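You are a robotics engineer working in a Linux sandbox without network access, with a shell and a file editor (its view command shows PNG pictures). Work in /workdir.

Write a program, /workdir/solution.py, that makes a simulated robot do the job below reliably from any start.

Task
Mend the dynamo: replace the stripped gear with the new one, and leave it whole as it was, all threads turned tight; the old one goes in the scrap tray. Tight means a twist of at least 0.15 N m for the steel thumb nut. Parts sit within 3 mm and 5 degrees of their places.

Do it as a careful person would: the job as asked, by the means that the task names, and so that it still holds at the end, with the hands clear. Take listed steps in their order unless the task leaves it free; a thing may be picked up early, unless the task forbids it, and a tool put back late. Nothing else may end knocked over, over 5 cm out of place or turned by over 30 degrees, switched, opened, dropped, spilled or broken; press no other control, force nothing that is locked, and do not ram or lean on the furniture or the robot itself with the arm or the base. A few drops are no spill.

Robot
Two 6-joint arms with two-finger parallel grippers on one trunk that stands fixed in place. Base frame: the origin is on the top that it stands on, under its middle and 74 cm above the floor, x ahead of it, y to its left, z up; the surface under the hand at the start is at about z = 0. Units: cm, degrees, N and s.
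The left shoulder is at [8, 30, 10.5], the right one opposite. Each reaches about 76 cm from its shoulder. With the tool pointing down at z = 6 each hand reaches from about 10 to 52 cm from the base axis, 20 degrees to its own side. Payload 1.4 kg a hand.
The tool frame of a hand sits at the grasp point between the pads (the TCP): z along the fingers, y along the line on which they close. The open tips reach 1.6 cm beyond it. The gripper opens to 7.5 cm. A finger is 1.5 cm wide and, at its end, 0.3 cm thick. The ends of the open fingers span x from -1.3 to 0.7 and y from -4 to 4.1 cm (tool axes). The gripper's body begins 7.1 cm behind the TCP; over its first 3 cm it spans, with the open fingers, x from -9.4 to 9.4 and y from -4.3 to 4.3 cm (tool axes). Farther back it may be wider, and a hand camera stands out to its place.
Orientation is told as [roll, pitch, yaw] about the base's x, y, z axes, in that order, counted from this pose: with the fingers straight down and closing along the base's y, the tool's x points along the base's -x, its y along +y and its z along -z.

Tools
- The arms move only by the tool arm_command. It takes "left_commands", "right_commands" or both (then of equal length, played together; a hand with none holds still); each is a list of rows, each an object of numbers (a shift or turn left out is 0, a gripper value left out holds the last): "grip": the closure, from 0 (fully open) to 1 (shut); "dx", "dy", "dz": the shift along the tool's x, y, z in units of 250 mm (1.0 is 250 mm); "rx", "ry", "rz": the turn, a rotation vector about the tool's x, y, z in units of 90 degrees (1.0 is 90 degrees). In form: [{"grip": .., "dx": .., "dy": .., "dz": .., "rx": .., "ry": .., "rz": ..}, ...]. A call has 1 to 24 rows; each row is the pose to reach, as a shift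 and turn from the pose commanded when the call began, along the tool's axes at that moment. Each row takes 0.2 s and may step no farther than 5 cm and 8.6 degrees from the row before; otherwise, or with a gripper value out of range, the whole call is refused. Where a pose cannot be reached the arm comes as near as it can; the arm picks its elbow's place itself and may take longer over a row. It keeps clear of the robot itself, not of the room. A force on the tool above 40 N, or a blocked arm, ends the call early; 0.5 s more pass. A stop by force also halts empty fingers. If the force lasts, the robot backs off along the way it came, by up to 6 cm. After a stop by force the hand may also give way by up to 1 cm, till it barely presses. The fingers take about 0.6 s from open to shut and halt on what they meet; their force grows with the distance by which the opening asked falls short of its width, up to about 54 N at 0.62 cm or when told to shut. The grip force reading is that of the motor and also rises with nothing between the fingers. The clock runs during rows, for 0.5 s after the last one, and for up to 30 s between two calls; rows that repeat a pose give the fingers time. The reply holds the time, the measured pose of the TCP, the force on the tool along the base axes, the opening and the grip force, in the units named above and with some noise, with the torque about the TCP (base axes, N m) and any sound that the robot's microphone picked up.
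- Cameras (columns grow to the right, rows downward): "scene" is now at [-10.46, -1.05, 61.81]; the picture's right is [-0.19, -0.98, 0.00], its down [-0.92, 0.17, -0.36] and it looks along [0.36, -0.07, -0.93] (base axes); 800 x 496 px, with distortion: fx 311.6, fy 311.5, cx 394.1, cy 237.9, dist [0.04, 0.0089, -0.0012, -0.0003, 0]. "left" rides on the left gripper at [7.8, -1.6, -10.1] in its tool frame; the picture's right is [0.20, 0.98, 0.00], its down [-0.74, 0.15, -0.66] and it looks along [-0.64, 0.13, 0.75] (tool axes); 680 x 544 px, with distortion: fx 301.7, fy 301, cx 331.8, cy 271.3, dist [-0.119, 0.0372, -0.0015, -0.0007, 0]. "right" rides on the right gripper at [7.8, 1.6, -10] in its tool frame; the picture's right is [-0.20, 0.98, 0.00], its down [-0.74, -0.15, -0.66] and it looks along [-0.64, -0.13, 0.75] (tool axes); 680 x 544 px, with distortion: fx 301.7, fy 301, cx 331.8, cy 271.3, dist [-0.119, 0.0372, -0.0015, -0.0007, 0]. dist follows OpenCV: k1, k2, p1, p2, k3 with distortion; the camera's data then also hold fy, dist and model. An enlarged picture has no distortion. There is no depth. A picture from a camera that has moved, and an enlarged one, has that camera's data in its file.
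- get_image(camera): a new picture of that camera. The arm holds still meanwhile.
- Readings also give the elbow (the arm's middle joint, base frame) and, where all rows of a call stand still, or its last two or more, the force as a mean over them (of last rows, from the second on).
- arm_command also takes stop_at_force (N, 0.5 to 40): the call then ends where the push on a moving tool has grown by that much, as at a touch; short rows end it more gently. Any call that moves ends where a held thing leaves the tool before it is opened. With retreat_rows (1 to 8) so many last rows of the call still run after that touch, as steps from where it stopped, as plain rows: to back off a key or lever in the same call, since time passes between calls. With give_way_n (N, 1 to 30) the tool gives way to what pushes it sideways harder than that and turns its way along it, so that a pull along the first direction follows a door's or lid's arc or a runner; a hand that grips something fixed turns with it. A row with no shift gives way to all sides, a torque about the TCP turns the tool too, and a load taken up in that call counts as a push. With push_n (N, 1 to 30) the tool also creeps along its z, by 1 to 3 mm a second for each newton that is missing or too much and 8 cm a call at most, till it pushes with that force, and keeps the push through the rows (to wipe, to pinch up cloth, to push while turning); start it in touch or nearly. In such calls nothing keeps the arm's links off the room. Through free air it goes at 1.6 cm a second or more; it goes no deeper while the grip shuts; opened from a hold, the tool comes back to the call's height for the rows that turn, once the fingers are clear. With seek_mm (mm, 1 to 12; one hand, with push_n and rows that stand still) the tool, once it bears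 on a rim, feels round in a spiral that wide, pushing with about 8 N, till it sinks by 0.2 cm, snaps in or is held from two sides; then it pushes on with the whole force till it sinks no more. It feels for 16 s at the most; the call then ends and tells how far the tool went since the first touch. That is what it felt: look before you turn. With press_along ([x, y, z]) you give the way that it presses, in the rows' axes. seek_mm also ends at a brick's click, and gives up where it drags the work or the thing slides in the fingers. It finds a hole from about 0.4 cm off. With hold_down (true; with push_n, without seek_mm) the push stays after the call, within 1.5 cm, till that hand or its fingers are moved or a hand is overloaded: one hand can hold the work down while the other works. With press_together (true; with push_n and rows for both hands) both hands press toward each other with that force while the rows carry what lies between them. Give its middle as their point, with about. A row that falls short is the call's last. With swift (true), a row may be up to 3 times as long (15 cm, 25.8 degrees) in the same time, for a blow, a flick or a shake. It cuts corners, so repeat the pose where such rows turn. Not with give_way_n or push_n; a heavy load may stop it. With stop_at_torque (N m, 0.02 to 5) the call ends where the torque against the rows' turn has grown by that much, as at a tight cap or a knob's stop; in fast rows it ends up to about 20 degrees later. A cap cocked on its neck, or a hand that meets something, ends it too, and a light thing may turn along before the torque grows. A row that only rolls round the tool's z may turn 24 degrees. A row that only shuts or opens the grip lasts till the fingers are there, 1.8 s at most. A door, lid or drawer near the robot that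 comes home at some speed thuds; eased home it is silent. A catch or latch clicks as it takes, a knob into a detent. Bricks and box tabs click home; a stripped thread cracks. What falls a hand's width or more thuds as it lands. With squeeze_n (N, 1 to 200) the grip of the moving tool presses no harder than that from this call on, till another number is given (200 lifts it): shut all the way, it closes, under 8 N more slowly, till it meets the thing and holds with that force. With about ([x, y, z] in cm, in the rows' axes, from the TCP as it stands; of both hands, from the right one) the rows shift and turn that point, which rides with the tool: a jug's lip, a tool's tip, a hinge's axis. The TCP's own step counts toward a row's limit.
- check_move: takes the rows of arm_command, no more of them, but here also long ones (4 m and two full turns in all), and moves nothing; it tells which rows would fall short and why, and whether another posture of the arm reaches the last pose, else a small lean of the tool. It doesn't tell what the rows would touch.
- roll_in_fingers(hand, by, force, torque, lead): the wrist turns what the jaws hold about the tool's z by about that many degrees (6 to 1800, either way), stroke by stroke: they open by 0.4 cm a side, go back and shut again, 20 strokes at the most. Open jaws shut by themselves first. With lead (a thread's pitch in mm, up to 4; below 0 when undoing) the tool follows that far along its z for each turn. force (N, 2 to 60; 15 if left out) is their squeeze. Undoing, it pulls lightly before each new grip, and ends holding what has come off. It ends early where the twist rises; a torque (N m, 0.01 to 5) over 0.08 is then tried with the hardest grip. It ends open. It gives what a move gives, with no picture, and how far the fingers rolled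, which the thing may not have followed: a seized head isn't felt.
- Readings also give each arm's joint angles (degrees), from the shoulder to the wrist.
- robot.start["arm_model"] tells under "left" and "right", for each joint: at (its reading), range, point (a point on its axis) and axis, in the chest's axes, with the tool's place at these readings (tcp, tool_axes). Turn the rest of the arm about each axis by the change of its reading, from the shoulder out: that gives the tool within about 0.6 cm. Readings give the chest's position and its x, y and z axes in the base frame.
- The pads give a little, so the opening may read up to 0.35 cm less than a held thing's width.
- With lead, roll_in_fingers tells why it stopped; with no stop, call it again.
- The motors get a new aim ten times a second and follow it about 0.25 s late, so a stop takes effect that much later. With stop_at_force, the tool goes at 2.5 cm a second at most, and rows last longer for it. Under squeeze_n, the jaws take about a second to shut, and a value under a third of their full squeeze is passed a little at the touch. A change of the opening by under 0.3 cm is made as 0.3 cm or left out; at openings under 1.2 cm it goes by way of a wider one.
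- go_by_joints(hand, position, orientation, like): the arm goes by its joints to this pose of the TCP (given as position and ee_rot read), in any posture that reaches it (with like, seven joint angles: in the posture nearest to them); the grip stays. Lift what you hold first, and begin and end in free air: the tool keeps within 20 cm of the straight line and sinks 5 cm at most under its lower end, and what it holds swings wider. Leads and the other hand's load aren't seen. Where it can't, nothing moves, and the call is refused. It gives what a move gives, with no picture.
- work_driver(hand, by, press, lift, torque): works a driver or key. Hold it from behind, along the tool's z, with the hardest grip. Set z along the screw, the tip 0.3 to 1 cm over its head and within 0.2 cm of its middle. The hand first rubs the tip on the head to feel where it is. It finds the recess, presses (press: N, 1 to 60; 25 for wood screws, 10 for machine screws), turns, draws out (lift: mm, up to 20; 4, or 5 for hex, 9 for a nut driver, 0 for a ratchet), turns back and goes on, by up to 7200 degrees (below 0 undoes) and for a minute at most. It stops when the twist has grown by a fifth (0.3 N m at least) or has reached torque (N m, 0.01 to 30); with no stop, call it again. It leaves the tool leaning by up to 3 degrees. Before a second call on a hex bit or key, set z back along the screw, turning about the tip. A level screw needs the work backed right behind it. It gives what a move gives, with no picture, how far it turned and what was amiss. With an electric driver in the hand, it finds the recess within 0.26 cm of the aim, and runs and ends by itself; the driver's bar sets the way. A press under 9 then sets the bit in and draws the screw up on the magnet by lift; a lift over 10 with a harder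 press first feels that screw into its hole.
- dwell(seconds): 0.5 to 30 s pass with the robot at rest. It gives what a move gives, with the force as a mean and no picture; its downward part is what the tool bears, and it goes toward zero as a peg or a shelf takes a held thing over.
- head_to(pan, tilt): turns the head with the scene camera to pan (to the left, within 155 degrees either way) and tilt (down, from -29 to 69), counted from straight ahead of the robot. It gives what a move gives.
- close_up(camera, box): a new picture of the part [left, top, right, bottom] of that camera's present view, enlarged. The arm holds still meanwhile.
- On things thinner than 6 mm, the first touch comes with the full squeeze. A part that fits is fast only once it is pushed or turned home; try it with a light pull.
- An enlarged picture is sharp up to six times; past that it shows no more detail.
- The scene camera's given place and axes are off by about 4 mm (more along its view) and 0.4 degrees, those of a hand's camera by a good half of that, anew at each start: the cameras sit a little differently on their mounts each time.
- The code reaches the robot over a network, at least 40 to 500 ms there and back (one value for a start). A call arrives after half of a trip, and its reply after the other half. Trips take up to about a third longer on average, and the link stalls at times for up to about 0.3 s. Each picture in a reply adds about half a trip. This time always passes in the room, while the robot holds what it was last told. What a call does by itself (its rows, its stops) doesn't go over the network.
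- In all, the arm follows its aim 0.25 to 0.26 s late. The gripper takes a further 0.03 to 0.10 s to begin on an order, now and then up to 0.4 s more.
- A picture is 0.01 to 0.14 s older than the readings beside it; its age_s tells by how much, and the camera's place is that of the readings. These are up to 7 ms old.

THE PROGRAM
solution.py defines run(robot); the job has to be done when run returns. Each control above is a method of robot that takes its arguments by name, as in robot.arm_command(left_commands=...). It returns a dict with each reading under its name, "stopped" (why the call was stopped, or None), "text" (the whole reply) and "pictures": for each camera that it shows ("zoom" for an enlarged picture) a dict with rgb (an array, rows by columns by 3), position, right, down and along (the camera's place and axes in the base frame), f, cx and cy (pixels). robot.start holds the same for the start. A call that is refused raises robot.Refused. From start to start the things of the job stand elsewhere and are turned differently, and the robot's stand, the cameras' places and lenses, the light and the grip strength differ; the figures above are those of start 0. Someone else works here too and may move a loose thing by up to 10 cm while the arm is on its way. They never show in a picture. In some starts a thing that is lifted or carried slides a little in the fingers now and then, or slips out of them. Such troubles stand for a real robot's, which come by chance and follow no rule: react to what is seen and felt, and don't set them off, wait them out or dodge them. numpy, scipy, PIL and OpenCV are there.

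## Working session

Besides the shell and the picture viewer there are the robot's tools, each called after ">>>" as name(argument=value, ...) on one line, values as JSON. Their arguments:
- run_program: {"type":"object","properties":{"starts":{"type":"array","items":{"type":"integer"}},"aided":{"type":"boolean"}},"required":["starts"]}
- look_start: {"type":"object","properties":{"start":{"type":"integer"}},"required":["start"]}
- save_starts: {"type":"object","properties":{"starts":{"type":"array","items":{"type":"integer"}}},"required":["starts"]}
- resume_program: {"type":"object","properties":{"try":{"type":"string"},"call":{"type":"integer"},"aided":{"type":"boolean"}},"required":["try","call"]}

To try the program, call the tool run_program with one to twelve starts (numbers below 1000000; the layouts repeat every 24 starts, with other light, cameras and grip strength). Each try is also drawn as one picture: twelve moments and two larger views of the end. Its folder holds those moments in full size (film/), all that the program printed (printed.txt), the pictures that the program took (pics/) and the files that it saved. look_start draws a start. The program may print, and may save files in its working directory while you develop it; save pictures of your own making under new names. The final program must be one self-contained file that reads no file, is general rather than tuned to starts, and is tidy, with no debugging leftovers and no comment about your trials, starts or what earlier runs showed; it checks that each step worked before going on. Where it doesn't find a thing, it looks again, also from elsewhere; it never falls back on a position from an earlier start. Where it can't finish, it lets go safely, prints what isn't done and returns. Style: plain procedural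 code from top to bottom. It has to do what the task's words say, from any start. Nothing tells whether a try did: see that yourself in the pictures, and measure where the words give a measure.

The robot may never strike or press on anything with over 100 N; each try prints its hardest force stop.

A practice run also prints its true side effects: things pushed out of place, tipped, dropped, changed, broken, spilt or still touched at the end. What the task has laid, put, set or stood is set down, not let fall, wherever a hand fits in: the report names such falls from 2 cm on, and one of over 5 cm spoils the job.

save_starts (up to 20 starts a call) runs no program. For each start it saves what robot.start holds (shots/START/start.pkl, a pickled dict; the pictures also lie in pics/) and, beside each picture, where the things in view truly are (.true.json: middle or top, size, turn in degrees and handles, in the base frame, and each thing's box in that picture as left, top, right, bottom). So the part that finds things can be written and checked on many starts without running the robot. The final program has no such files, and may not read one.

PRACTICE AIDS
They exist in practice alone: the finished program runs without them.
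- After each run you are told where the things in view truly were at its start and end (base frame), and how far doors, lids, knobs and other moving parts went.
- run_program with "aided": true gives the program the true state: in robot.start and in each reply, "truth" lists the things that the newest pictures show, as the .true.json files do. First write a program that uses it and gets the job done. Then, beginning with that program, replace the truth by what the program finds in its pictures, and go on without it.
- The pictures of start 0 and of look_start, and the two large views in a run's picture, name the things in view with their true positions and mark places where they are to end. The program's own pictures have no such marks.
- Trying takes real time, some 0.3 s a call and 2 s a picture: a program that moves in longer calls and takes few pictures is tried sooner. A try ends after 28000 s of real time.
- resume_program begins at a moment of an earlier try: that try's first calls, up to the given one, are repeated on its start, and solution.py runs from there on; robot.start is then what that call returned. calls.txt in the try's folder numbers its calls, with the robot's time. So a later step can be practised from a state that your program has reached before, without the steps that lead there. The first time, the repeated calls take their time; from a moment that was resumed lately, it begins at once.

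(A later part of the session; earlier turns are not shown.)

View /tmp/a.png

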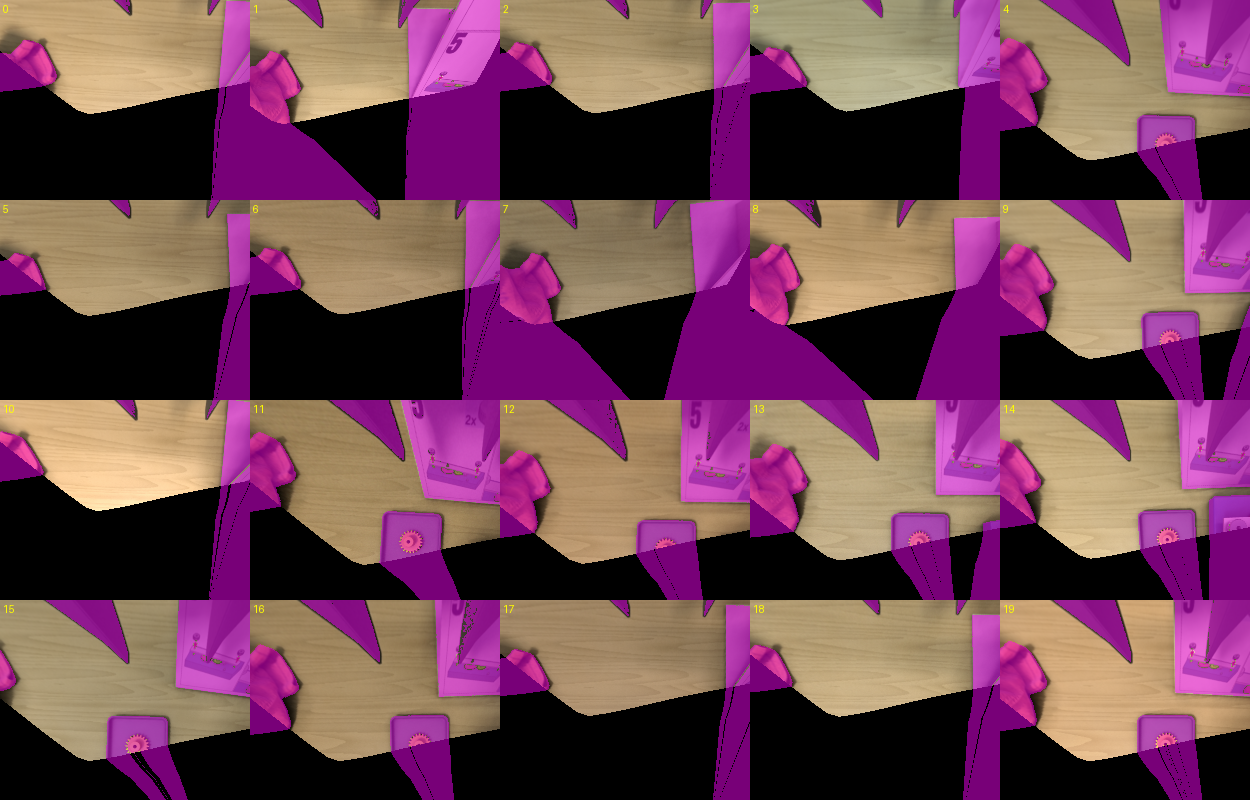

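```bash
cd /workdir/dev; ls -la; cat mk.sh; cat p1_geom.py
```

```text
total 248
drwxr-xr-x 2 agent agent  4096 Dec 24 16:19 .
drwxr-xr-x 7 agent agent  4096 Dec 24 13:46 ..
-rw-r--r-- 1 agent agent  2826 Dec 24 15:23 dev.py
-rw-r--r-- 1 agent agent  1087 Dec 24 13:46 e1.py
-rw-r--r-- 1 agent agent  1380 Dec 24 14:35 e10.py
-rw-r--r-- 1 agent agent   680 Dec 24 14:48 e11.py
-rw-r--r-- 1 agent agent  1442 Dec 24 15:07 e12.py
-rw-r--r-- 1 agent agent  1928 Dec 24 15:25 e13.py
-rw-r--r-- 1 agent agent   844 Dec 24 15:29 e14.py
-rw-r--r-- 1 agent agent  1872 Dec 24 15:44 e15.py
-rw-r--r-- 1 agent agent  1956 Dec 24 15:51 e16.py
-rw-r--r-- 1 agent agent  1823 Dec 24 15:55 e17.py
-rw-r--r-- 1 agent agent  1615 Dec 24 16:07 e18.py
-rw-r--r-- 1 agent agent   895 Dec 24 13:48 e2.py
-rw-r--r-- 1 agent agent  1116 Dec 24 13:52 e3.py
-rw-r--r-- 1 agent agent  1491 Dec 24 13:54 e4.py
-rw-r--r-- 1 agent agent  1094 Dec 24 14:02 e5.py
-rw-r--r-- 1 agent agent   473 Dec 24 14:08 e6.py
-rw-r--r-- 1 agent agent  1099 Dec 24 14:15 e7.py
-rw-r--r-- 1 agent agent   715 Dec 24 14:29 e8.py
-rw-r--r-- 1 agent agent  1036 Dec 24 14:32 e9.py
-rw-r--r-- 1 agent agent  1294 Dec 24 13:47 kin.py
-rw-r--r-- 1 agent agent  2278 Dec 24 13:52 lib0.py
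-rwxr-xr-x 1 agent agent   140 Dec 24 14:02 mk.sh
-rw-r--r-- 1 agent agent   582 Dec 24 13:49 mont.py
-rw-r--r-- 1 agent agent  2594 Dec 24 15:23 o.py
-rw-r--r-- 1 agent agent  2148 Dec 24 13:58 off.py
-rw-r--r-- 1 agent agent  9826 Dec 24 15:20 p1_geom.py
-rw-r--r-- 1 agent agent 10085 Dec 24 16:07 p2_arm.py
-rw-r--r-- 1 agent agent 12919 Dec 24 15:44 p3_find.py
-rw-r--r-- 1 agent agent  7232 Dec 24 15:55 p4_job.py
-rw-r--r-- 1 agent agent  1039 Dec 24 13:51 t1.py
-rw-r--r-- 1 agent agent   689 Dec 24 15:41 t10.py
-rw-r--r-- 1 agent agent   611 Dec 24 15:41 t11.py
-rw-r--r-- 1 agent agent   642 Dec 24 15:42 t12.py
-rw-r--r-- 1 agent agent   920 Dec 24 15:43 t13.py
-rw-r--r-- 1 agent agent   828 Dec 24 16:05 t14.py
-rw-r--r-- 1 agent agent   578 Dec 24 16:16 t15.py
-rw-r--r-- 1 agent agent  1012 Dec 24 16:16 t16.py
-rw-r--r-- 1 agent agent  1262 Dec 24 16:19 t17.py
-rw-r--r-- 1 agent agent   957 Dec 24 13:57 t2.py
-rw-r--r-- 1 agent agent  2045 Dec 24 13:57 t3.py
-rw-r--r-- 1 agent agent  2102 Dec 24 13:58 t4.py
-rw-r--r-- 1 agent agent  2069 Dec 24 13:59 t5.py
-rw-r--r-- 1 agent agent  1005 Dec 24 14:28 t6.py
-rw-r--r-- 1 agent agent   894 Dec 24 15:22 t7.py
-rw-r--r-- 1 agent agent  1327 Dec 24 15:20 t8.py
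-rw-r--r-- 1 agent agent   918 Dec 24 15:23 t9.py
-rw-r--r-- 1 agent agent 13461 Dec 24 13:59 tmp.py
-rw-r--r-- 1 agent agent  5672 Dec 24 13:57 vis0.py
#!/bin/bash
cd /workdir/dev; cat p[0-9]_*.py dev.py "$@" > ../solution.py; python3 -c "import ast;ast.parse(open('../solution.py').read())"
import cv2
import numpy as np
from scipy.ndimage import map_coordinates
from scipy.spatial.transform import Rotation

inv = np.linalg.inv
SIDE = {'left': 1.0, 'right': -1.0}
DOWN = np.diag([-1.0, 1.0, -1.0, 1.0])
JOINT_LIMITS = np.array([[-148, 148], [-88, 118], [2, 175], [-88, 88], [2, 178], [-118, 118]], float)


# ---------------------------------------------------------------- geometry

def pose(x=0.0, y=0.0, z=0.0, rx=0.0, ry=0.0, rz=0.0):
    """A 4 x 4 pose from a shift and a rotation vector in degrees."""
    T = np.eye(4)
    T[:3, :3] = cv2.Rodrigues(np.radians([rx, ry, rz]))[0]
    T[:3, 3] = x, y, z
    return T


def numbers(T):
    """The inverse of pose()."""
    return np.r_[T[:3, 3], Rotation.from_matrix(T[:3, :3]).as_rotvec(degrees=True)]


def carry(T, points):
    return np.asarray(points, float) @ T[:3, :3].T + T[:3, 3]


def unit(v):
    return v / np.maximum(np.linalg.norm(v, axis=-1, keepdims=True), 1e-9)


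def wrap(angle, period=360.0):
    return (angle + period / 2) % period - period / 2


def heading(T):
    return np.degrees(np.arctan2(-T[0, 1], T[1, 1]))


def upright(x, y, z, yaw):
    """The pose of a hand that points straight down."""
    return pose(x, y, z, rz=yaw) @ DOWN


def jacobian(function, x, step=1e-3):
    at = function(x)
    return at, np.stack([(function(x + d) - at) / step for d in np.eye(len(x)) * step], 1)


def forward(hand, q):
    s = SIDE[hand]
    return (pose(6, 30 * s, 10.5, rz=-s * q[0]) @ pose(2, ry=q[1]) @ pose(z=26.4, ry=q[2] - 90)
            @ pose(24.5, 0, 6, ry=q[3] - 90) @ pose(z=-7.4, rx=s * (q[4] - 90)) @ pose(rz=s * q[5])
            @ pose(-4.44, 0, -16.6) @ DOWN)


def backward(hand, T):
    """The joint angles that give a pose with the hand pointing roughly down."""
    s = SIDE[hand]
    U = T @ DOWN
    wrist = carry(U, [4.44, 0, 16.6]) - [6, 30 * s, 10.5]
    swing = np.degrees(np.arctan2(wrist[1], wrist[0]))
    pitch, lean, roll = Rotation.from_matrix((pose(rz=-swing) @ U)[:3, :3]).as_euler('YXZ', degrees=True)
    r = np.hypot(wrist[0], wrist[1]) - 2 + 7.4 * np.sin(np.radians(pitch))
    z = wrist[2] + 7.4 * np.cos(np.radians(pitch))
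    upper, fore, span = 26.4, np.hypot(24.5, 6), np.hypot(r, z)
    at_shoulder = np.degrees(np.arccos(np.clip((upper ** 2 + span ** 2 - fore ** 2) / (2 * upper * span), -1, 1)))
    at_elbow = np.degrees(np.arccos(np.clip((upper ** 2 + fore ** 2 - span ** 2) / (2 * upper * fore), -1, 1)))
    shoulder = np.degrees(np.arctan2(r, z)) - at_shoulder
    elbow = 180 - at_elbow + np.degrees(np.arctan2(6, 24.5))
    return np.array([-s * swing, shoulder, elbow, pitch + 180 - shoulder - elbow, 90 + s * lean, s * roll])


def joint_margin(q):
    return min((q - JOINT_LIMITS[:, 0]).min(), (JOINT_LIMITS[:, 1] - q).min())


# ---------------------------------------------------------------- pictures

def camera_pose(pic):
    u, _, vt = np.linalg.svd(np.array([pic['right'], pic['down'], pic['along']], float).T)
    T = pose(*pic['position'])
    T[:3, :3] = u @ vt
    return T


def project(pic, points):
    depth = np.maximum(points[..., 2], 0.5)
    x, y = points[..., 0] / depth, points[..., 1] / depth
    if pic.get('dist') is not None:
        k1, k2, p1, p2, k3 = pic['dist']
        r2 = np.minimum(x * x + y * y, 3.0)
        k = 1 + r2 * (k1 + r2 * (k2 + r2 * k3))
        x, y = (x * k + 2 * p1 * x * y + p2 * (r2 + 2 * x * x),
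                y * k + p1 * (r2 + 2 * y * y) + 2 * p2 * x * y)
    return np.stack([pic['f'] * x + pic['cx'], pic.get('fy', pic['f']) * y + pic['cy']], -1)


def rays(pic, pixels):
    pixels = np.asarray(pixels, float)
    focal = np.array([pic['f'], pic.get('fy', pic['f'])])
    ray = np.concatenate([(pixels - [pic['cx'], pic['cy']]) / focal, np.ones(pixels.shape[:-1] + (1,))], -1)
    for _ in range(12):
        ray[..., :2] += (pixels - project(pic, ray)) / focal
    return ray


def on_plane(pic, camera, pixels, z):
    """Where the rays of these pixels meet the level z."""
    ray = rays(pic, pixels) @ camera[:3, :3].T
    return camera[:3, 3] + ray * (z - camera[2, 3]) / ray[..., 2:]


def sample(image, pixels):
    if image.ndim == 3:
        return np.stack([sample(image[..., c], pixels) for c in range(image.shape[2])], -1)
    return map_coordinates(image, [pixels[..., 1], pixels[..., 0]], order=1, mode='nearest')


def within(pic, pixels, margin=6):
    rows, columns = pic['rgb'].shape[:2]
    return ((pixels > margin) & (pixels < [columns - margin, rows - margin])).all(-1)


def prepared(pic):
    """The picture with its colour as floats and with maps of its brightness and blueness."""
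    colour = np.asarray(pic['rgb'], np.float32)
    soft = cv2.GaussianBlur(colour, (0, 0), 0.7)
    blue = (soft[..., 2] - soft[..., 0]) / (soft[..., 2] + soft[..., 0] + 20)
    return dict(pic, colour=colour, soft=soft, blue=blue, dark=-np.log(soft.mean(2) + 10), tone=np.log(soft + 25))


def edge_normals(pic, T, points, outward, along):
    """The pixels of outline points and the outward normals there."""
    at = project(pic, carry(T, points))
    tangent = unit(project(pic, carry(T, points + 0.02 * along)) - at)
    normal = np.stack([tangent[:, 1], -tangent[:, 0]], -1)
    sign = np.sign(np.sum(normal * (project(pic, carry(T, points + 0.02 * outward)) - at), -1))
    return at, normal * sign[:, None]


def find_steps(feature, at, normal, reach, inside=-np.inf, outside=np.inf):
    """Along each normal, the place and the size of the largest fall of a map, or change of a colour."""
    k = 6
    t = np.arange(-reach - k / 2, reach + k / 2 + 0.01, 0.5)
    values = np.atleast_3d(sample(feature, at[:, None] + normal[:, None] * t[:, None]))
    sums = np.cumsum(np.pad(values, ((0, 0), (1, 0), (0, 0))), 1)
    i = np.arange(k, len(t) - k)
    before, after = (sums[:, i] - sums[:, i - k]) / k, (sums[:, i + k + 1] - sums[:, i + 1]) / k
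    if feature.ndim == 3:
        fall = np.linalg.norm(before - after, axis=-1)
    else:
        before, after = before[..., 0], after[..., 0]
        fall = (before - after) * (before > np.reshape(inside, (-1, 1))) * (after < np.reshape(outside, (-1, 1)))
    best = (fall * (1 - 0.3 * np.abs(t[i]) / reach)).argmax(1)
    return t[i][best], fall[np.arange(len(at)), best]


def sharpen_steps(pic, at, normal, offset):
    """The same places to a fraction of a pixel, from the colours on both sides."""
    t = np.linspace(-3, 3, 25)
    profile = sample(pic['colour'], at[:, None] + normal[:, None] * (offset[:, None] + t)[..., None])
    inner, outer = profile[:, :4].mean(1), profile[:, -4:].mean(1)
    change = inner - outer
    share = np.einsum('ijk,ik->ij', profile - outer[:, None], change) / (np.sum(change ** 2, 1)[:, None] + 1e-6)
    return offset + (np.clip(share, 0, 1).mean(1) - 0.5) * 6.25


def robust_fit(misfit, x, scale, prior, steps=5):
    """Least squares that disregards outliers; prior is the inverse covariance of x about zero."""
    for _ in range(steps):
        error, J = jacobian(misfit, x)
        weight = 1 / (1 + (error / scale) ** 2) ** 2 / scale ** 2
        information = J.T @ (J * weight[:, None]) + prior
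        x = x - np.linalg.solve(information, J.T @ (weight * error) + prior @ x)
    return x, misfit(x), information


def box_outline(low, high, radius, eye, gap=0.35):
    """Points, outward normals and directions along the outline of a box with rounded edges."""
    low, high = np.array(low, float) + radius, np.array(high, float) - radius
    found = []
    for a in range(3):
        b, c = (a + 1) % 3, (a + 2) % 3
        for sb, sc in ((-1, -1), (-1, 1), (1, -1), (1, 1)):
            corner = np.zeros(3)
            corner[b], corner[c] = (high if sb > 0 else low)[b], (high if sc > 0 else low)[c]
            sight = (eye - corner) * (np.arange(3) != a)
            sine = radius / np.linalg.norm(sight)
            for s in (-1, 1):
                normal = s * np.cross(unit(sight), np.eye(3)[a]) * np.sqrt(1 - sine ** 2) + unit(sight) * sine
                if normal[b] * sb > 0 and normal[c] * sc > 0:
                    for t in np.linspace(low[a] + 0.1, high[a] - 0.1, max(2, int((high[a] - low[a]) / gap))):
                        found.append([corner + radius * normal + t * np.eye(3)[a], normal, np.eye(3)[a]])
    return np.array(found).transpose(1, 0, 2)


def cogs(count, root, tip, root_angle=1.0, tip_angle=0.0, points=120):
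    """The outline of a toothed wheel, with a tooth on its x axis."""
    a = (np.arange(points) + 0.5) * 360 / points
    r = np.interp(np.abs(wrap(a, 360 / count)), [tip_angle, root_angle], [tip, root])
    fine = a[:, None] + [-0.1, 0.1]
    slope = np.diff(np.interp(np.abs(wrap(fine, 360 / count)), [tip_angle, root_angle], [tip, root]))[:, 0] / np.radians(0.2)
    radial = np.stack([np.cos(np.radians(a)), np.sin(np.radians(a))], 1)
    return radial * r[:, None], unit(radial * r[:, None] - radial[:, ::-1] * [-1, 1] * slope[:, None])


def circle(radius, x=0.0, points=40):
    places, outward = cogs(1, radius, radius, points=points)
    return places + [x, 0], outward


def line(start, end, points):
    return np.linspace(start, end, points), np.tile(unit(np.subtract(end, start))[::-1] * [1, -1], (points, 1))


def shape(*walls):
    """Upright walls, each an outline with its lower and upper level, as rows of x, y, normal, low and high."""
    return np.vstack([np.c_[places, outward, np.tile([low, high], (len(places), 1))] for (places, outward), low, high in walls])


def wall_outline(walls, eye):
    """Points, outward normals and directions along the outline of such walls."""
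    facing = np.sum(walls[:, 2:4] * (eye[:2] - walls[:, :2]), 1) > 0
    zero = np.zeros(len(walls))
    return (np.c_[walls[:, :2], np.where(facing, walls[:, 4], walls[:, 5])], np.c_[walls[:, 2:4], zero],
            np.c_[-walls[:, 3], walls[:, 2], zero])
```

```bash
cd /workdir/dev; cat p2_arm.py
```

```text
# ---------------------------------------------------------------- what is known of the robot and the room

# The ends of straight stretches of the left hand's open fingers' outline, in the tool frame.
FINGER_EDGES = np.array([
    [0.580, -4.483, -1.268, 0.578, -4.071, 1.006], [0.582, -5.705, -4.180, 0.594, -4.752, -1.917],
    [-0.997, -3.682, 0.841, -2.777, -3.774, -0.808], [0.656, 4.077, 1.073, 0.664, 4.482, -1.248],
    [0.677, 4.728, -1.885, 0.684, 5.684, -4.192], [-2.644, 3.830, -0.893, -0.967, 3.761, 0.926],
    [-0.334, 3.755, 1.435, 0.452, 3.791, 1.523]]).reshape(-1, 2, 3)
FINGER_HULL = np.array([[x, y, z] for z, xs, ys in ((1.65, (-0.7, 0.8), (0, 0.5)), (-4.4, (-6.6, 0.8), (0, 2.9)),
                                                    (-7.5, (-9.4, -1), (0, 3.2))) for x in xs for y in ys])
BODY_HULL = np.array([[x, y, z] for x in (-9.4, -1.4) for y in (-5.2, 5.2) for z in (-5.4, -9)])
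TIP = 1.55
CASE_LOW, CASE_HIGH = (-12.25, -5.5, 0.0), (12.25, 5.5, 3.8)

# The state of the filter: for each arm six lasting joint errors, six passing ones (play) and a
# height error; then the dynamo's x, y and heading.
ARM_SLOT = {'left': 0, 'right': 13}
LASTING = np.array([0.7, 0.7, 1.0, 2.0, 2.0, 3.5])
PASSING = np.array([0.16, 0.07, 0.07, 0.12, 0.12, 0.15])
S = {}


class Trouble(Exception):
    """A step that did not work and could not be made good."""


def begin(robot):
    spread = np.r_[LASTING, PASSING, 0.4]
    S.update(robot=robot, read=robot.start, state=np.zeros(29), cover=np.diag(np.r_[spread, spread, 0.5, 0.5, 1.0] ** 2),
             mount={}, lens=robot.start['pictures'], place={})
    for hand in SIDE:
        S['mount'][hand] = inv(read_pose(hand)) @ camera_pose(robot.start['pictures'][hand])


def read_pose(hand):
    T = pose(*S['read'][hand + '_position'])
    T[:3, :3] = Rotation.from_euler('xyz', S['read'][hand + '_ee_rot'], degrees=True).as_matrix()
    return T @ DOWN


def opening(hand):
    return S['read'][hand + '_grip_width']


def true_pose(hand, state=None):
    """Where the hand truly is, given its readings and its joints' errors."""
    e = (S['state'] if state is None else state)[ARM_SLOT[hand]:][:13]
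    q = backward(hand, read_pose(hand))
    return pose(z=e[12]) @ forward(hand, q + e[:6] + e[6:12])


def joints_for(hand, T):
    """The joint readings at which the hand truly has this pose."""
    e = S['state'][ARM_SLOT[hand]:][:13]
    return backward(hand, pose(z=-e[12]) @ T) - e[:6] - e[6:12]


def dynamo(state=None):
    x, y, yaw = (S['state'] if state is None else state)[26:]
    return pose(x, y, rz=yaw)


def loosen_dynamo(shift, turn):
    S['cover'][26:, 26:] += np.diag([shift, shift, turn]) ** 2


def note_motion(hand, before):
    """Let the filter forget the joints' play, by as much as the arm has moved."""
    moved = np.abs(backward(hand, read_pose(hand)) - backward(hand, before)).max()
    keep = np.exp(-0.1 - moved / 10)
    slot = np.arange(6) + ARM_SLOT[hand] + 6
    scale = np.ones(29)
    scale[slot] = keep
    S['state'] *= scale
    S['cover'] *= np.outer(scale, scale)
    S['cover'][slot, slot] += PASSING ** 2 * (1 - keep ** 2)
    S['cover'][slot - 6, slot - 6] += 0.0002 * moved


# ---------------------------------------------------------------- moving

def act(hand, control, /, **arguments):
    before = read_pose(hand)
    S['read'] = getattr(S['robot'], control)(**arguments)
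    note_motion(hand, before)
    return S['read']


def send(hand, steps, grip=None, **options):
    """Play poses that are given in the frame of the tool as it is now."""
    rows = []
    for step in steps:
        values = numbers(step) / [25, 25, 25, 90, 90, 90]
        rows.append(dict(zip(('dx', 'dy', 'dz', 'rx', 'ry', 'rz'), map(float, values))))
        if grip is not None:
            rows[-1]['grip'] = float(grip)
    return act(hand, 'arm_command', **{hand + '_commands': rows}, **options)


def move(hand, goal, pace=2.5, spin=7.5, rest=0, pivot=(0, 0, 0), **options):
    """Go to a true pose, a pivot in the tool frame on a straight line; return why the move was stopped, if it was."""
    while True:
        here, origin = true_pose(hand), inv(read_pose(hand))
        shift = carry(goal, pivot) - carry(here, pivot)
        turn = joints_for(hand, goal)[5] * SIDE[hand] - joints_for(hand, goal)[0] * SIDE[hand]
        turn -= joints_for(hand, here)[5] * SIDE[hand] - joints_for(hand, here)[0] * SIDE[hand]
        lean = numbers(inv(here) @ pose(rz=-turn) @ goal)[3:]
        count = int(max(1, np.ceil(np.linalg.norm(shift) / pace), np.ceil((abs(turn) + np.linalg.norm(lean)) / spin)))
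        steps = []
        for f in np.arange(1, min(count, 24 - rest) + 1) / count:
            T = pose(rz=turn * f) @ here @ pose(0, 0, 0, *lean * f)
            T[:3, 3] = carry(here, pivot) + shift * f - T[:3, :3] @ pivot
            q = np.clip(joints_for(hand, T), JOINT_LIMITS[:, 0] + 0.5, JOINT_LIMITS[:, 1] - 0.5)
            steps.append(origin @ forward(hand, q))
        reply = send(hand, steps + steps[-1:] * rest, **options)
        if reply['stopped'] or len(steps) == count:
            return reply['stopped']


def set_opening(hand, width):
    send(hand, [np.eye(4)], grip=1 - width / 7.5, squeeze_n=200)


def shut(hand, force):
    send(hand, [np.eye(4)] * 3, grip=1, squeeze_n=force)
    return opening(hand)


# ---------------------------------------------------------------- looking

def picture(camera):
    pic = prepared(S['robot'].get_image(camera=camera)['pictures'][camera])
    if camera in SIDE:
        pic['hidden'] = gripper_mask(camera, pic)
    return pic


def gripper_mask(hand, pic):
    mask = np.zeros(pic['rgb'].shape[:2], np.uint8)
    finger = FINGER_HULL + [0, opening(hand) / 2, 0]
    for hull in (finger, finger * [1, -1, 1], BODY_HULL):
        cv2.fillConvexPoly(mask, cv2.convexHull(project(pic, carry(inv(S['mount'][hand]), hull)).astype(np.int32)), 1)
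    return mask.astype(np.float32)


def enlarged(hand, point, width):
    """A close-up of a point that is given in the tool frame, about so many centimetres wide."""
    lens = S['lens'][hand]
    rows, columns = lens['rgb'].shape[:2]
    point = carry(inv(S['mount'][hand]), point)
    size = np.clip(width * lens['f'] / point[2], columns / 6, columns) * np.array([1, rows / columns])
    corner = np.clip(project(lens, point) - size / 2, 0, [columns, rows] - size)
    box = [int(round(v)) for v in np.r_[corner, corner + size]]
    return prepared(S['robot'].close_up(camera=hand, box=box)['pictures']['zoom'])


def hand_camera(hand, state=None):
    return true_pose(hand, state) @ S['mount'][hand]


def fit_mount(hand, pic):
    """Find where the camera sits on the hand from the outline of the open fingers."""
    edges = FINGER_EDGES * [1, SIDE[hand], 1]
    t = np.linspace(0, 1, 20)[:, None]
    points = (edges[:, :1] * (1 - t) + edges[:, 1:] * t).reshape(-1, 3)
    along = np.repeat(unit(edges[:, 1] - edges[:, 0]), 20, 0)

    def pixels(x, points):
        return project(pic, carry(inv(pose(*x) @ S['mount'][hand]), points))

    x = np.zeros(3)
    for reach in (20, 10, 5, 2, 2):
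        at = pixels(x, points)
        normal = SIDE[hand] * unit(pixels(x, points + 0.02 * along) - at)[:, ::-1] * [1, -1]
        offset, fall = find_steps(pic['dark'], at, normal, reach, inside=-4.6)
        seen = at + normal * (sharpen_steps(pic, at, normal, offset) if reach < 5 else offset)[:, None]
        x, error, _ = robust_fit(lambda x: np.sum((pixels(x, points) - seen) * normal, 1)[fall > 0.25],
                                 x, max(reach / 3, 0.5), np.eye(3) / 0.5 ** 2)
    S['mount'][hand] = pose(*x) @ S['mount'][hand]
    return np.sum(np.abs(error) < 0.7) > 100


def fit_case(pic, guess, prior, reaches):
    """Fit the case's outline, starting from a guess of its pose in the camera's frame."""
    x = np.zeros(6)
    for reach in reaches:
        T = pose(*x) @ guess
        points, outward, along = box_outline(CASE_LOW, CASE_HIGH, 0.25, inv(T)[:3, 3])
        at, normal = edge_normals(pic, T, points, outward, along)
        top = (points[:, 2] > 3) & (along[:, 2] == 0)
        offset, fall = find_steps(pic['blue'], at, normal, reach, np.where(top, 0.12, -0.15), np.where(top, 0.05, -0.12))
        seen = at + normal * (sharpen_steps(pic, at, normal, offset) if reach < 5 else offset)[:, None]
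        use = within(pic, seen) & (fall > np.where(top, 0.2, 0.1)) & (carry(T, points)[:, 2] > 2)
        weight = np.where(top, 1, 0.2)
        x, error, information = robust_fit(
            lambda x: (weight * np.sum((project(pic, carry(pose(*x) @ guess, points)) - seen) * normal, 1))[use],
            x, reach / 3 if reach > 3 else 0.4, prior)
    return x, information, int(np.sum((np.abs(error) < 0.6) * np.where(top[use], 1, 0.5)))


def prior_about(T, spread):
    """The inverse covariance of a step pose(*x) @ T, from the spreads along and about T's own axes."""
    J = jacobian(lambda x: numbers(T @ pose(*x) @ inv(T)), np.zeros(6))[1]
    return inv(J @ np.diag(spread) ** 2 @ J.T)


def sight_case(hand, pic, most_surprise=4.0):
    """Correct the filter by the case's outline in a hand's picture; tell whether that was found."""
    def case_in_camera(state):
        return inv(hand_camera(hand, state)) @ dynamo(state)

    guess = case_in_camera(S['state'])
    J = jacobian(lambda state: numbers(case_in_camera(state) @ inv(guess)), S['state'])[1]
    spread = J @ S['cover'] @ J.T + np.eye(6) * 1e-6
    blur = 300 * np.radians(np.sqrt(np.trace(spread[3:, 3:]))) + 15 * np.sqrt(np.trace(spread[:3, :3]))
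    x, information, count = fit_case(pic, guess, inv(spread), [r for r in (40, 25, 15, 8) if r < 5 * blur] + [4, 3, 3])
    surprise = np.sqrt(x @ inv(spread) @ x)
    if surprise > 3.5 or count < 60: trace('case', hand, count, 'surprise', round(surprise, 1), x.round(2))
    if count < 42 or surprise > most_surprise:
        return False
    gain = S['cover'] @ J.T @ inv(spread)
    S['state'] = S['state'] + gain @ x
    S['cover'] = S['cover'] - gain @ (spread - inv(information)) @ gain.T
    return True
```

```bash
cd /workdir/dev; cat p3_find.py
```

```text
# ---------------------------------------------------------------- finding things

def plan_view(pic, camera, z, low, high, step):
    """The picture as seen from above on the level z: its grid of places, their colours and which are in view."""
    grid = np.stack(np.meshgrid(np.arange(low[0], high[0], step), np.arange(low[1], high[1], step), [z], indexing='ij'), -1)[:, :, 0]
    local = carry(inv(camera), grid)
    pixels = project(pic, local)
    seen = within(pic, pixels, 2) & (local[..., 2] > 0.55 * np.linalg.norm(local, axis=-1))
    if 'hidden' in pic:
        seen &= sample(pic['hidden'], pixels) < 0.5
    return grid, sample(pic['soft'], pixels), seen


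def contrast(a, b):
    return (a - b) / (a + b + 20)


def is_blue(colour):
    return contrast(colour[..., 2], colour[..., 0]) > 0.14


def is_red(colour):
    return (contrast(colour[..., 0], colour[..., 1]) > 0.27) & (contrast(colour[..., 1], colour[..., 2]) < 0.15)


def is_yellow(colour):
    return (contrast(colour[..., 1], colour[..., 2]) > 0.32) & (contrast(colour[..., 0], colour[..., 1]) < 0.2)


def is_plain(colour):
    """Neither wood nor any strong colour."""
    warmth = contrast(colour[..., 0], colour[..., 2])
    strength = contrast(colour.max(-1), colour.min(-1))
    wood = warmth[(warmth > 0.07) & (strength < 0.36)]
    return (warmth < 0.5 * (np.median(wood) if wood.size > 100 else 0.15)) & (strength < 0.17)


def best_places(grid, values, size, pattern, yaws, count=1):
    """The poses at which a pattern of weights fits a plan view best, each with its score."""
    step = grid[1, 0, 0] - grid[0, 0, 0]
    u, v = np.meshgrid(*[np.arange(-round(size / step), round(size / step) + 1) * step] * 2, indexing='ij')
    scores = np.array([cv2.filter2D(values.astype(np.float32), -1, pattern(c * u + s * v, c * v - s * u).astype(np.float32),
                                    borderType=cv2.BORDER_CONSTANT)
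                       for c, s in zip(np.cos(np.radians(yaws)), np.sin(np.radians(yaws)))])
    best, found = scores.max(0), []
    for _ in range(count):
        i = np.unravel_index(best.argmax(), best.shape)
        found.append((best[i], pose(*grid[i][:2], rz=yaws[scores[(slice(None),) + i].argmax()])))
        best[np.linalg.norm(grid - grid[i], axis=-1) < 2] = -1
    return found


def share(mask):
    return mask / mask.sum()


def case_pattern(u, v):
    beyond = np.maximum(np.abs(u) - 12.25, np.abs(v) - 5.5)
    return share((beyond < 0) & (beyond > -1.5)) - 0.7 * share((beyond > 0.3) & (beyond < 2.5))


def spot_dynamo(pic, camera):
    """The dynamo's x, y and heading from anywhere in a picture, or None."""
    grid, colour, seen = plan_view(pic, camera, CASE_HIGH[2], (-5, -30), (45, 40), 0.2)
    score, rough = best_places(grid, is_blue(colour) & seen, 17, case_pattern, np.arange(-180, 0, 2))[0]
    if score < 0.35:
        return None
    guess = inv(camera) @ rough
    x, _, count = fit_case(pic, guess, prior_about(guess, [1.5, 1.5, 0.1, 0.1, 0.1, 4]), (20, 10, 6, 3, 3))
    found = camera @ pose(*x) @ guess
    return np.r_[found[:2, 3], heading(found)] if count > 40 else None


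def place_dynamo(found):
    S['state'][26:] = found
    S['cover'][26:], S['cover'][:, 26:] = 0, 0
    loosen_dynamo(0.7, 1.0)


def look(hand):
    """Take a picture with the hand's camera and bring what is known of the dynamo's place up to date."""
    pic = picture(hand)
    if sight_case(hand, pic):
        return pic
    for shift, turn in ((0.3, 1.5), (1.5, 6.0)):
        loosen_dynamo(shift, turn)
        if sight_case(hand, pic, 8.0):
            return pic
    found = spot_dynamo(pic, hand_camera(hand))
    if found is not None:
        place_dynamo(found)
        if sight_case(hand, pic, 8.0):
            return pic
    raise Trouble('the dynamo is not to be seen')


def settle(hand, aim, near=0.12, tries=3):
    """Bring the hand to a pose that is given in the dynamo's frame, by looking and correcting."""
    for attempt in range(tries):
        pic = look(hand)
        error = numbers(inv(true_pose(hand)) @ dynamo() @ aim)
        trace('  settle', error.round(2))
        if np.hypot(*error[:2]) < near and abs(error[2]) < 1.5 * near and np.linalg.norm(error[3:]) < 1.2:
            break
        move(hand, dynamo() @ aim, rest=1)
        if np.linalg.norm(error[:3]) < 2.5 * near:
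            break
    return pic


def case_raised(hand, u):
    """How far the case stands above its place on the table at u; infinite where it is not seen."""
    pic = picture(hand)
    guess = inv(hand_camera(hand)) @ dynamo()
    x, _, count = fit_case(pic, guess, prior_about(guess @ pose(-u), [0.1, 0.1, 0.15, 0.5, 2.0, 0.5]), (25, 15, 8, 4, 3))
    trace('raised', count, carry(inv(guess) @ pose(*x) @ guess, [u, 0, 0]).round(2))
    return carry(inv(guess) @ pose(*x) @ guess, [u, 0, 0])[2] if count > 30 else np.inf


def disc_pattern(radius, rim):
    return lambda u, v: share(np.hypot(u, v) < radius) - share(np.abs(np.hypot(u, v) - radius - rim) < rim / 2)


OUTLINES = {
    'nut': shape((circle(1.205, points=80), 1.45, 1.45), (circle(0.335), 1.45, 1.45)),
    'knob': shape((cogs(12, 2.16, 2.3, 10, 2, 144), 1.05, 2.1)),
    'new gear': shape((cogs(20, 1.77, 2.19, 6.2, 1.8, 240), 0, 0.6), (circle(0.325), 1.8, 1.8)),
    'bar': shape((line((-11, -1.6), (11, -1.6), 60), 0.5, 0.5), (line((11, 1.6), (-11, 1.6), 60), 0.5, 0.5),
                 (line((11.5, -1.4), (11.5, 1.4), 12), 0.5, 0.5), (line((-11.5, 1.4), (-11.5, -1.4), 12), 0.5, 0.5),
                 (circle(0.68, -3.5, 30), 0.5, 0.5), (circle(0.35, -10, 10), 0.5, 0.5), (circle(0.35, 10, 10), 0.5, 0.5))}


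def edge_strength(pic, walls, T, shifts):
    """How much of an outline lies on edges of the picture, for a pose moved by each of many shifts along its own axes."""
    points, outward, along = wall_outline(walls, inv(T)[:3, 3])
    normal = edge_normals(pic, T, points, outward, along)[1]
    at = project(pic, carry(T, points + shifts[:, None]))
    span = normal * max(1.5, 0.045 * pic['f'] / T[2, 3])
    change = np.linalg.norm(sample(pic['tone'], at + span) - sample(pic['tone'], at - span), axis=-1)
    return (np.minimum(change, 0.6) * within(pic, at)).mean(1)


def fit_outline(pic, name, guess, spread, shifts, turns=(0,)):
    """A thing's pose in the camera's frame, searched about a guess, and the share of its outline that fits."""
    walls = OUTLINES[name]
    shifts = np.stack(np.meshgrid(*shifts), -1).reshape(-1, 3)
    scores = [edge_strength(pic, walls, guess @ pose(rz=turn), carry(pose(rz=-turn), shifts)) for turn in turns]
    i, j = np.unravel_index(np.argmax(scores), np.shape(scores))
    guess = guess @ pose(rz=turns[i])
    x = numbers(guess @ pose(*carry(pose(rz=-turns[i]), shifts[j])) @ inv(guess))
    prior = prior_about(guess @ pose(rz=-turns[i]), spread)
    for reach in np.maximum(np.array([0.12, 0.06, 0.04]) * pic['f'] / guess[2, 3], 2.5):
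        T = pose(*x) @ guess
        points, outward, along = wall_outline(walls, inv(T)[:3, 3])
        at, normal = edge_normals(pic, T, points, outward, along)
        offset, fall = find_steps(pic['tone'], at, normal, reach)
        seen = at + normal * sharpen_steps(pic, at, normal, offset)[:, None]
        use = within(pic, seen) & (fall > 0.1)
        x, error, _ = robust_fit(lambda x: np.sum((project(pic, carry(pose(*x) @ guess, points)) - seen) * normal, 1)[use],
                                 x, reach / 3, prior)
    if 'DBG' in globals(): DBG.update(at=project(pic, carry(pose(*x) @ guess, points)), good=seen[use][np.abs(error) < reach / 2], bad=seen[use][np.abs(error) >= reach / 2])
    return pose(*x) @ guess, np.sum(np.abs(error) < reach / 2) / max(within(pic, at).sum(), 1)


def bar_pattern(u, v):
    beyond = np.maximum(np.abs(u) - 11.5, np.abs(v) - 1.6)
    return share(beyond < 0) - share((beyond > 0.4) & (beyond < 1.4))


# For each loose part: the level of its widest face and of the fingertips above its foot, its width in the grip,
# the grip's force, the angle after which it looks the same, and its pattern in a plan view.
PARTS = {
    'knob': dict(level=1.7, tips=0.65, width=4.45, force=40, period=30, size=4.5, pattern=disc_pattern(2.1, 1.3)),
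    'nut': dict(level=1.45, tips=0.4, width=2.44, force=25, period=0, size=2.5, pattern=disc_pattern(1.1, 0.7)),
    'bar': dict(level=0.5, tips=-0.05, width=3.15, force=45, period=360, size=13.5, pattern=bar_pattern),
    'new gear': dict(level=0.6, tips=0.85, width=1.75, force=30, period=18, size=4, pattern=disc_pattern(1.9, 1.0)),
    'old gear': dict(level=0.6, tips=0.85, width=1.75, force=30, period=18, size=4, pattern=disc_pattern(1.8, 1.0))}
OUTLINES['old gear'] = OUTLINES['new gear']
NEAR = np.arange(-0.42, 0.43, 0.06)


def turns_of(name):
    period = PARTS[name]['period']
    return (0, 180) if name == 'bar' else np.arange(-period / 2, period / 2, 3) if period else (0,)


def on_case(point):
    u, v, _ = carry(inv(dynamo()), point)
    return abs(u) < CASE_HIGH[0] and abs(v) < CASE_HIGH[1]


def spot(hand, pic, name, near, radius):
    """The pose of a part that lies within a radius of a place, from a hand's picture, or None."""
    part, camera, rough = PARTS[name], hand_camera(hand), [(0.6, near)]
    near = near[:3, 3]
    for floor in (0.3 if 'gear' in name else 0.0, CASE_HIGH[2]):
        reach = radius + part['size']
        grid, colour, seen = plan_view(pic, camera, floor + part['level'], near[:2] - reach, near[:2] + reach, max(0.1, reach / 130))
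        mask = (is_yellow if name == 'new gear' else is_plain)(colour) & seen
        for score, T in best_places(grid, mask, part['size'], part['pattern'], np.arange(0, 180, 2) if name == 'bar' else [0], 5):
            away = np.linalg.norm(T[:2, 3] - near[:2])
            if score > 0.3 and away < radius and on_case(T[:3, 3]) == (floor > 1):
                rough.append((score - 0.02 * away, pose(z=floor) @ T))
    for score, T in sorted(rough, key=lambda r: -r[0]):
        found, fit = fit_outline(pic, name, inv(camera) @ T, (0.4, 0.4, 0.02, 0.2, 0.2, 4), (NEAR, NEAR, [0]), turns_of(name))
        trace('spot', name, round(score, 2), round(fit, 2), numbers(T).round(2), numbers(camera @ found).round(2))
        if fit > 0.55:
            return camera @ found
    return None


def spot_closely(hand, name, near):
    """The same from a close-up, for a part that is close below the hand."""
    if name == 'bar':
        pic = picture(hand)
    else:
        pic = enlarged(hand, carry(inv(true_pose(hand)) @ near, [0, 0, PARTS[name]['level']]), 2 * PARTS[name]['size'])
    camera = hand_camera(hand)
    found, fit = fit_outline(pic, name, inv(camera) @ near, (0.4, 0.4, 0.2, 1, 1, 2), (NEAR * 1.5, NEAR * 1.5, [-0.2, 0, 0.2]), turns_of(name))
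    trace('closely', name, round(fit, 2), numbers(camera @ found).round(2))
    return camera @ found if fit > 0.5 else None


def spot_tray(pic, camera):
    """The middle of the red tray, or None."""
    grid, colour, seen = plan_view(pic, camera, 1.2, (0, -45), (45, 15), 0.3)
    score, found = best_places(grid, is_red(colour) & seen, 11, disc_pattern(5.5, 2.5), [0])[0]
    trace('tray', round(score, 2), found[:2, 3])
    return found[:2, 3] if score > 0.55 else None


def tooth_phase(pic, camera, middle, radius, count, values):
    """The angle at which a wheel has a tooth, from a ring of its picture through the teeth."""
    places = circle(radius, points=count * 12)[0]
    ring = sample(values, project(pic, carry(inv(camera), np.c_[places, np.zeros(len(places))] + middle)))
    wave = np.mean(ring * np.exp(1j * count * np.arctan2(places[:, 1], places[:, 0])))
    return np.degrees(np.angle(wave)) / count, abs(wave)


def in_hand(hand, name, expected=None):
    """The pose of the held part in the tool frame, or None where it is not seen there."""
    if expected is None:
        expected = DOWN @ pose(z=-TIP - PARTS[name]['tips'])
    along, up = np.arange(-0.7, 0.71, 0.05), np.arange(-0.45, 0.46, 0.15)
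    if name == 'bar':
        pic = picture(hand)
        camera = S['mount'][hand]
        found, fit = fit_outline(pic, name, inv(camera) @ expected, (0.5, 0.15, 0.3, 0.5, 3, 0.7), (along, [-0.1, 0, 0.1], up))
        expected, spread, shifts, turns = camera @ found, (0.5, 0.02, 0.04, 0.2, 0.2, 0.1), (along / 2, [0], [0]), (0,)
        pic = enlarged(hand, carry(expected, [-2.5, 0, 0.5]), 7)
    else:
        fit, spread, shifts, turns = 1, (0.4, 0.15, 0.3, 0.5, 2, 4), (along, [-0.1, 0, 0.1], up), turns_of(name)
        pic = enlarged(hand, carry(expected, [0, 0, PARTS[name]['level']]), 4.6 if name == 'nut' else 7)
    camera = S['mount'][hand]
    found, close_fit = fit_outline(pic, name, inv(camera) @ expected, spread, shifts, turns)
    trace('in hand', name, round(fit, 2), round(close_fit, 2), numbers(DOWN @ camera @ found @ pose(z=TIP + PARTS[name]['tips'])).round(2))
    return camera @ found if min(fit, close_fit) > 0.45 else None
```

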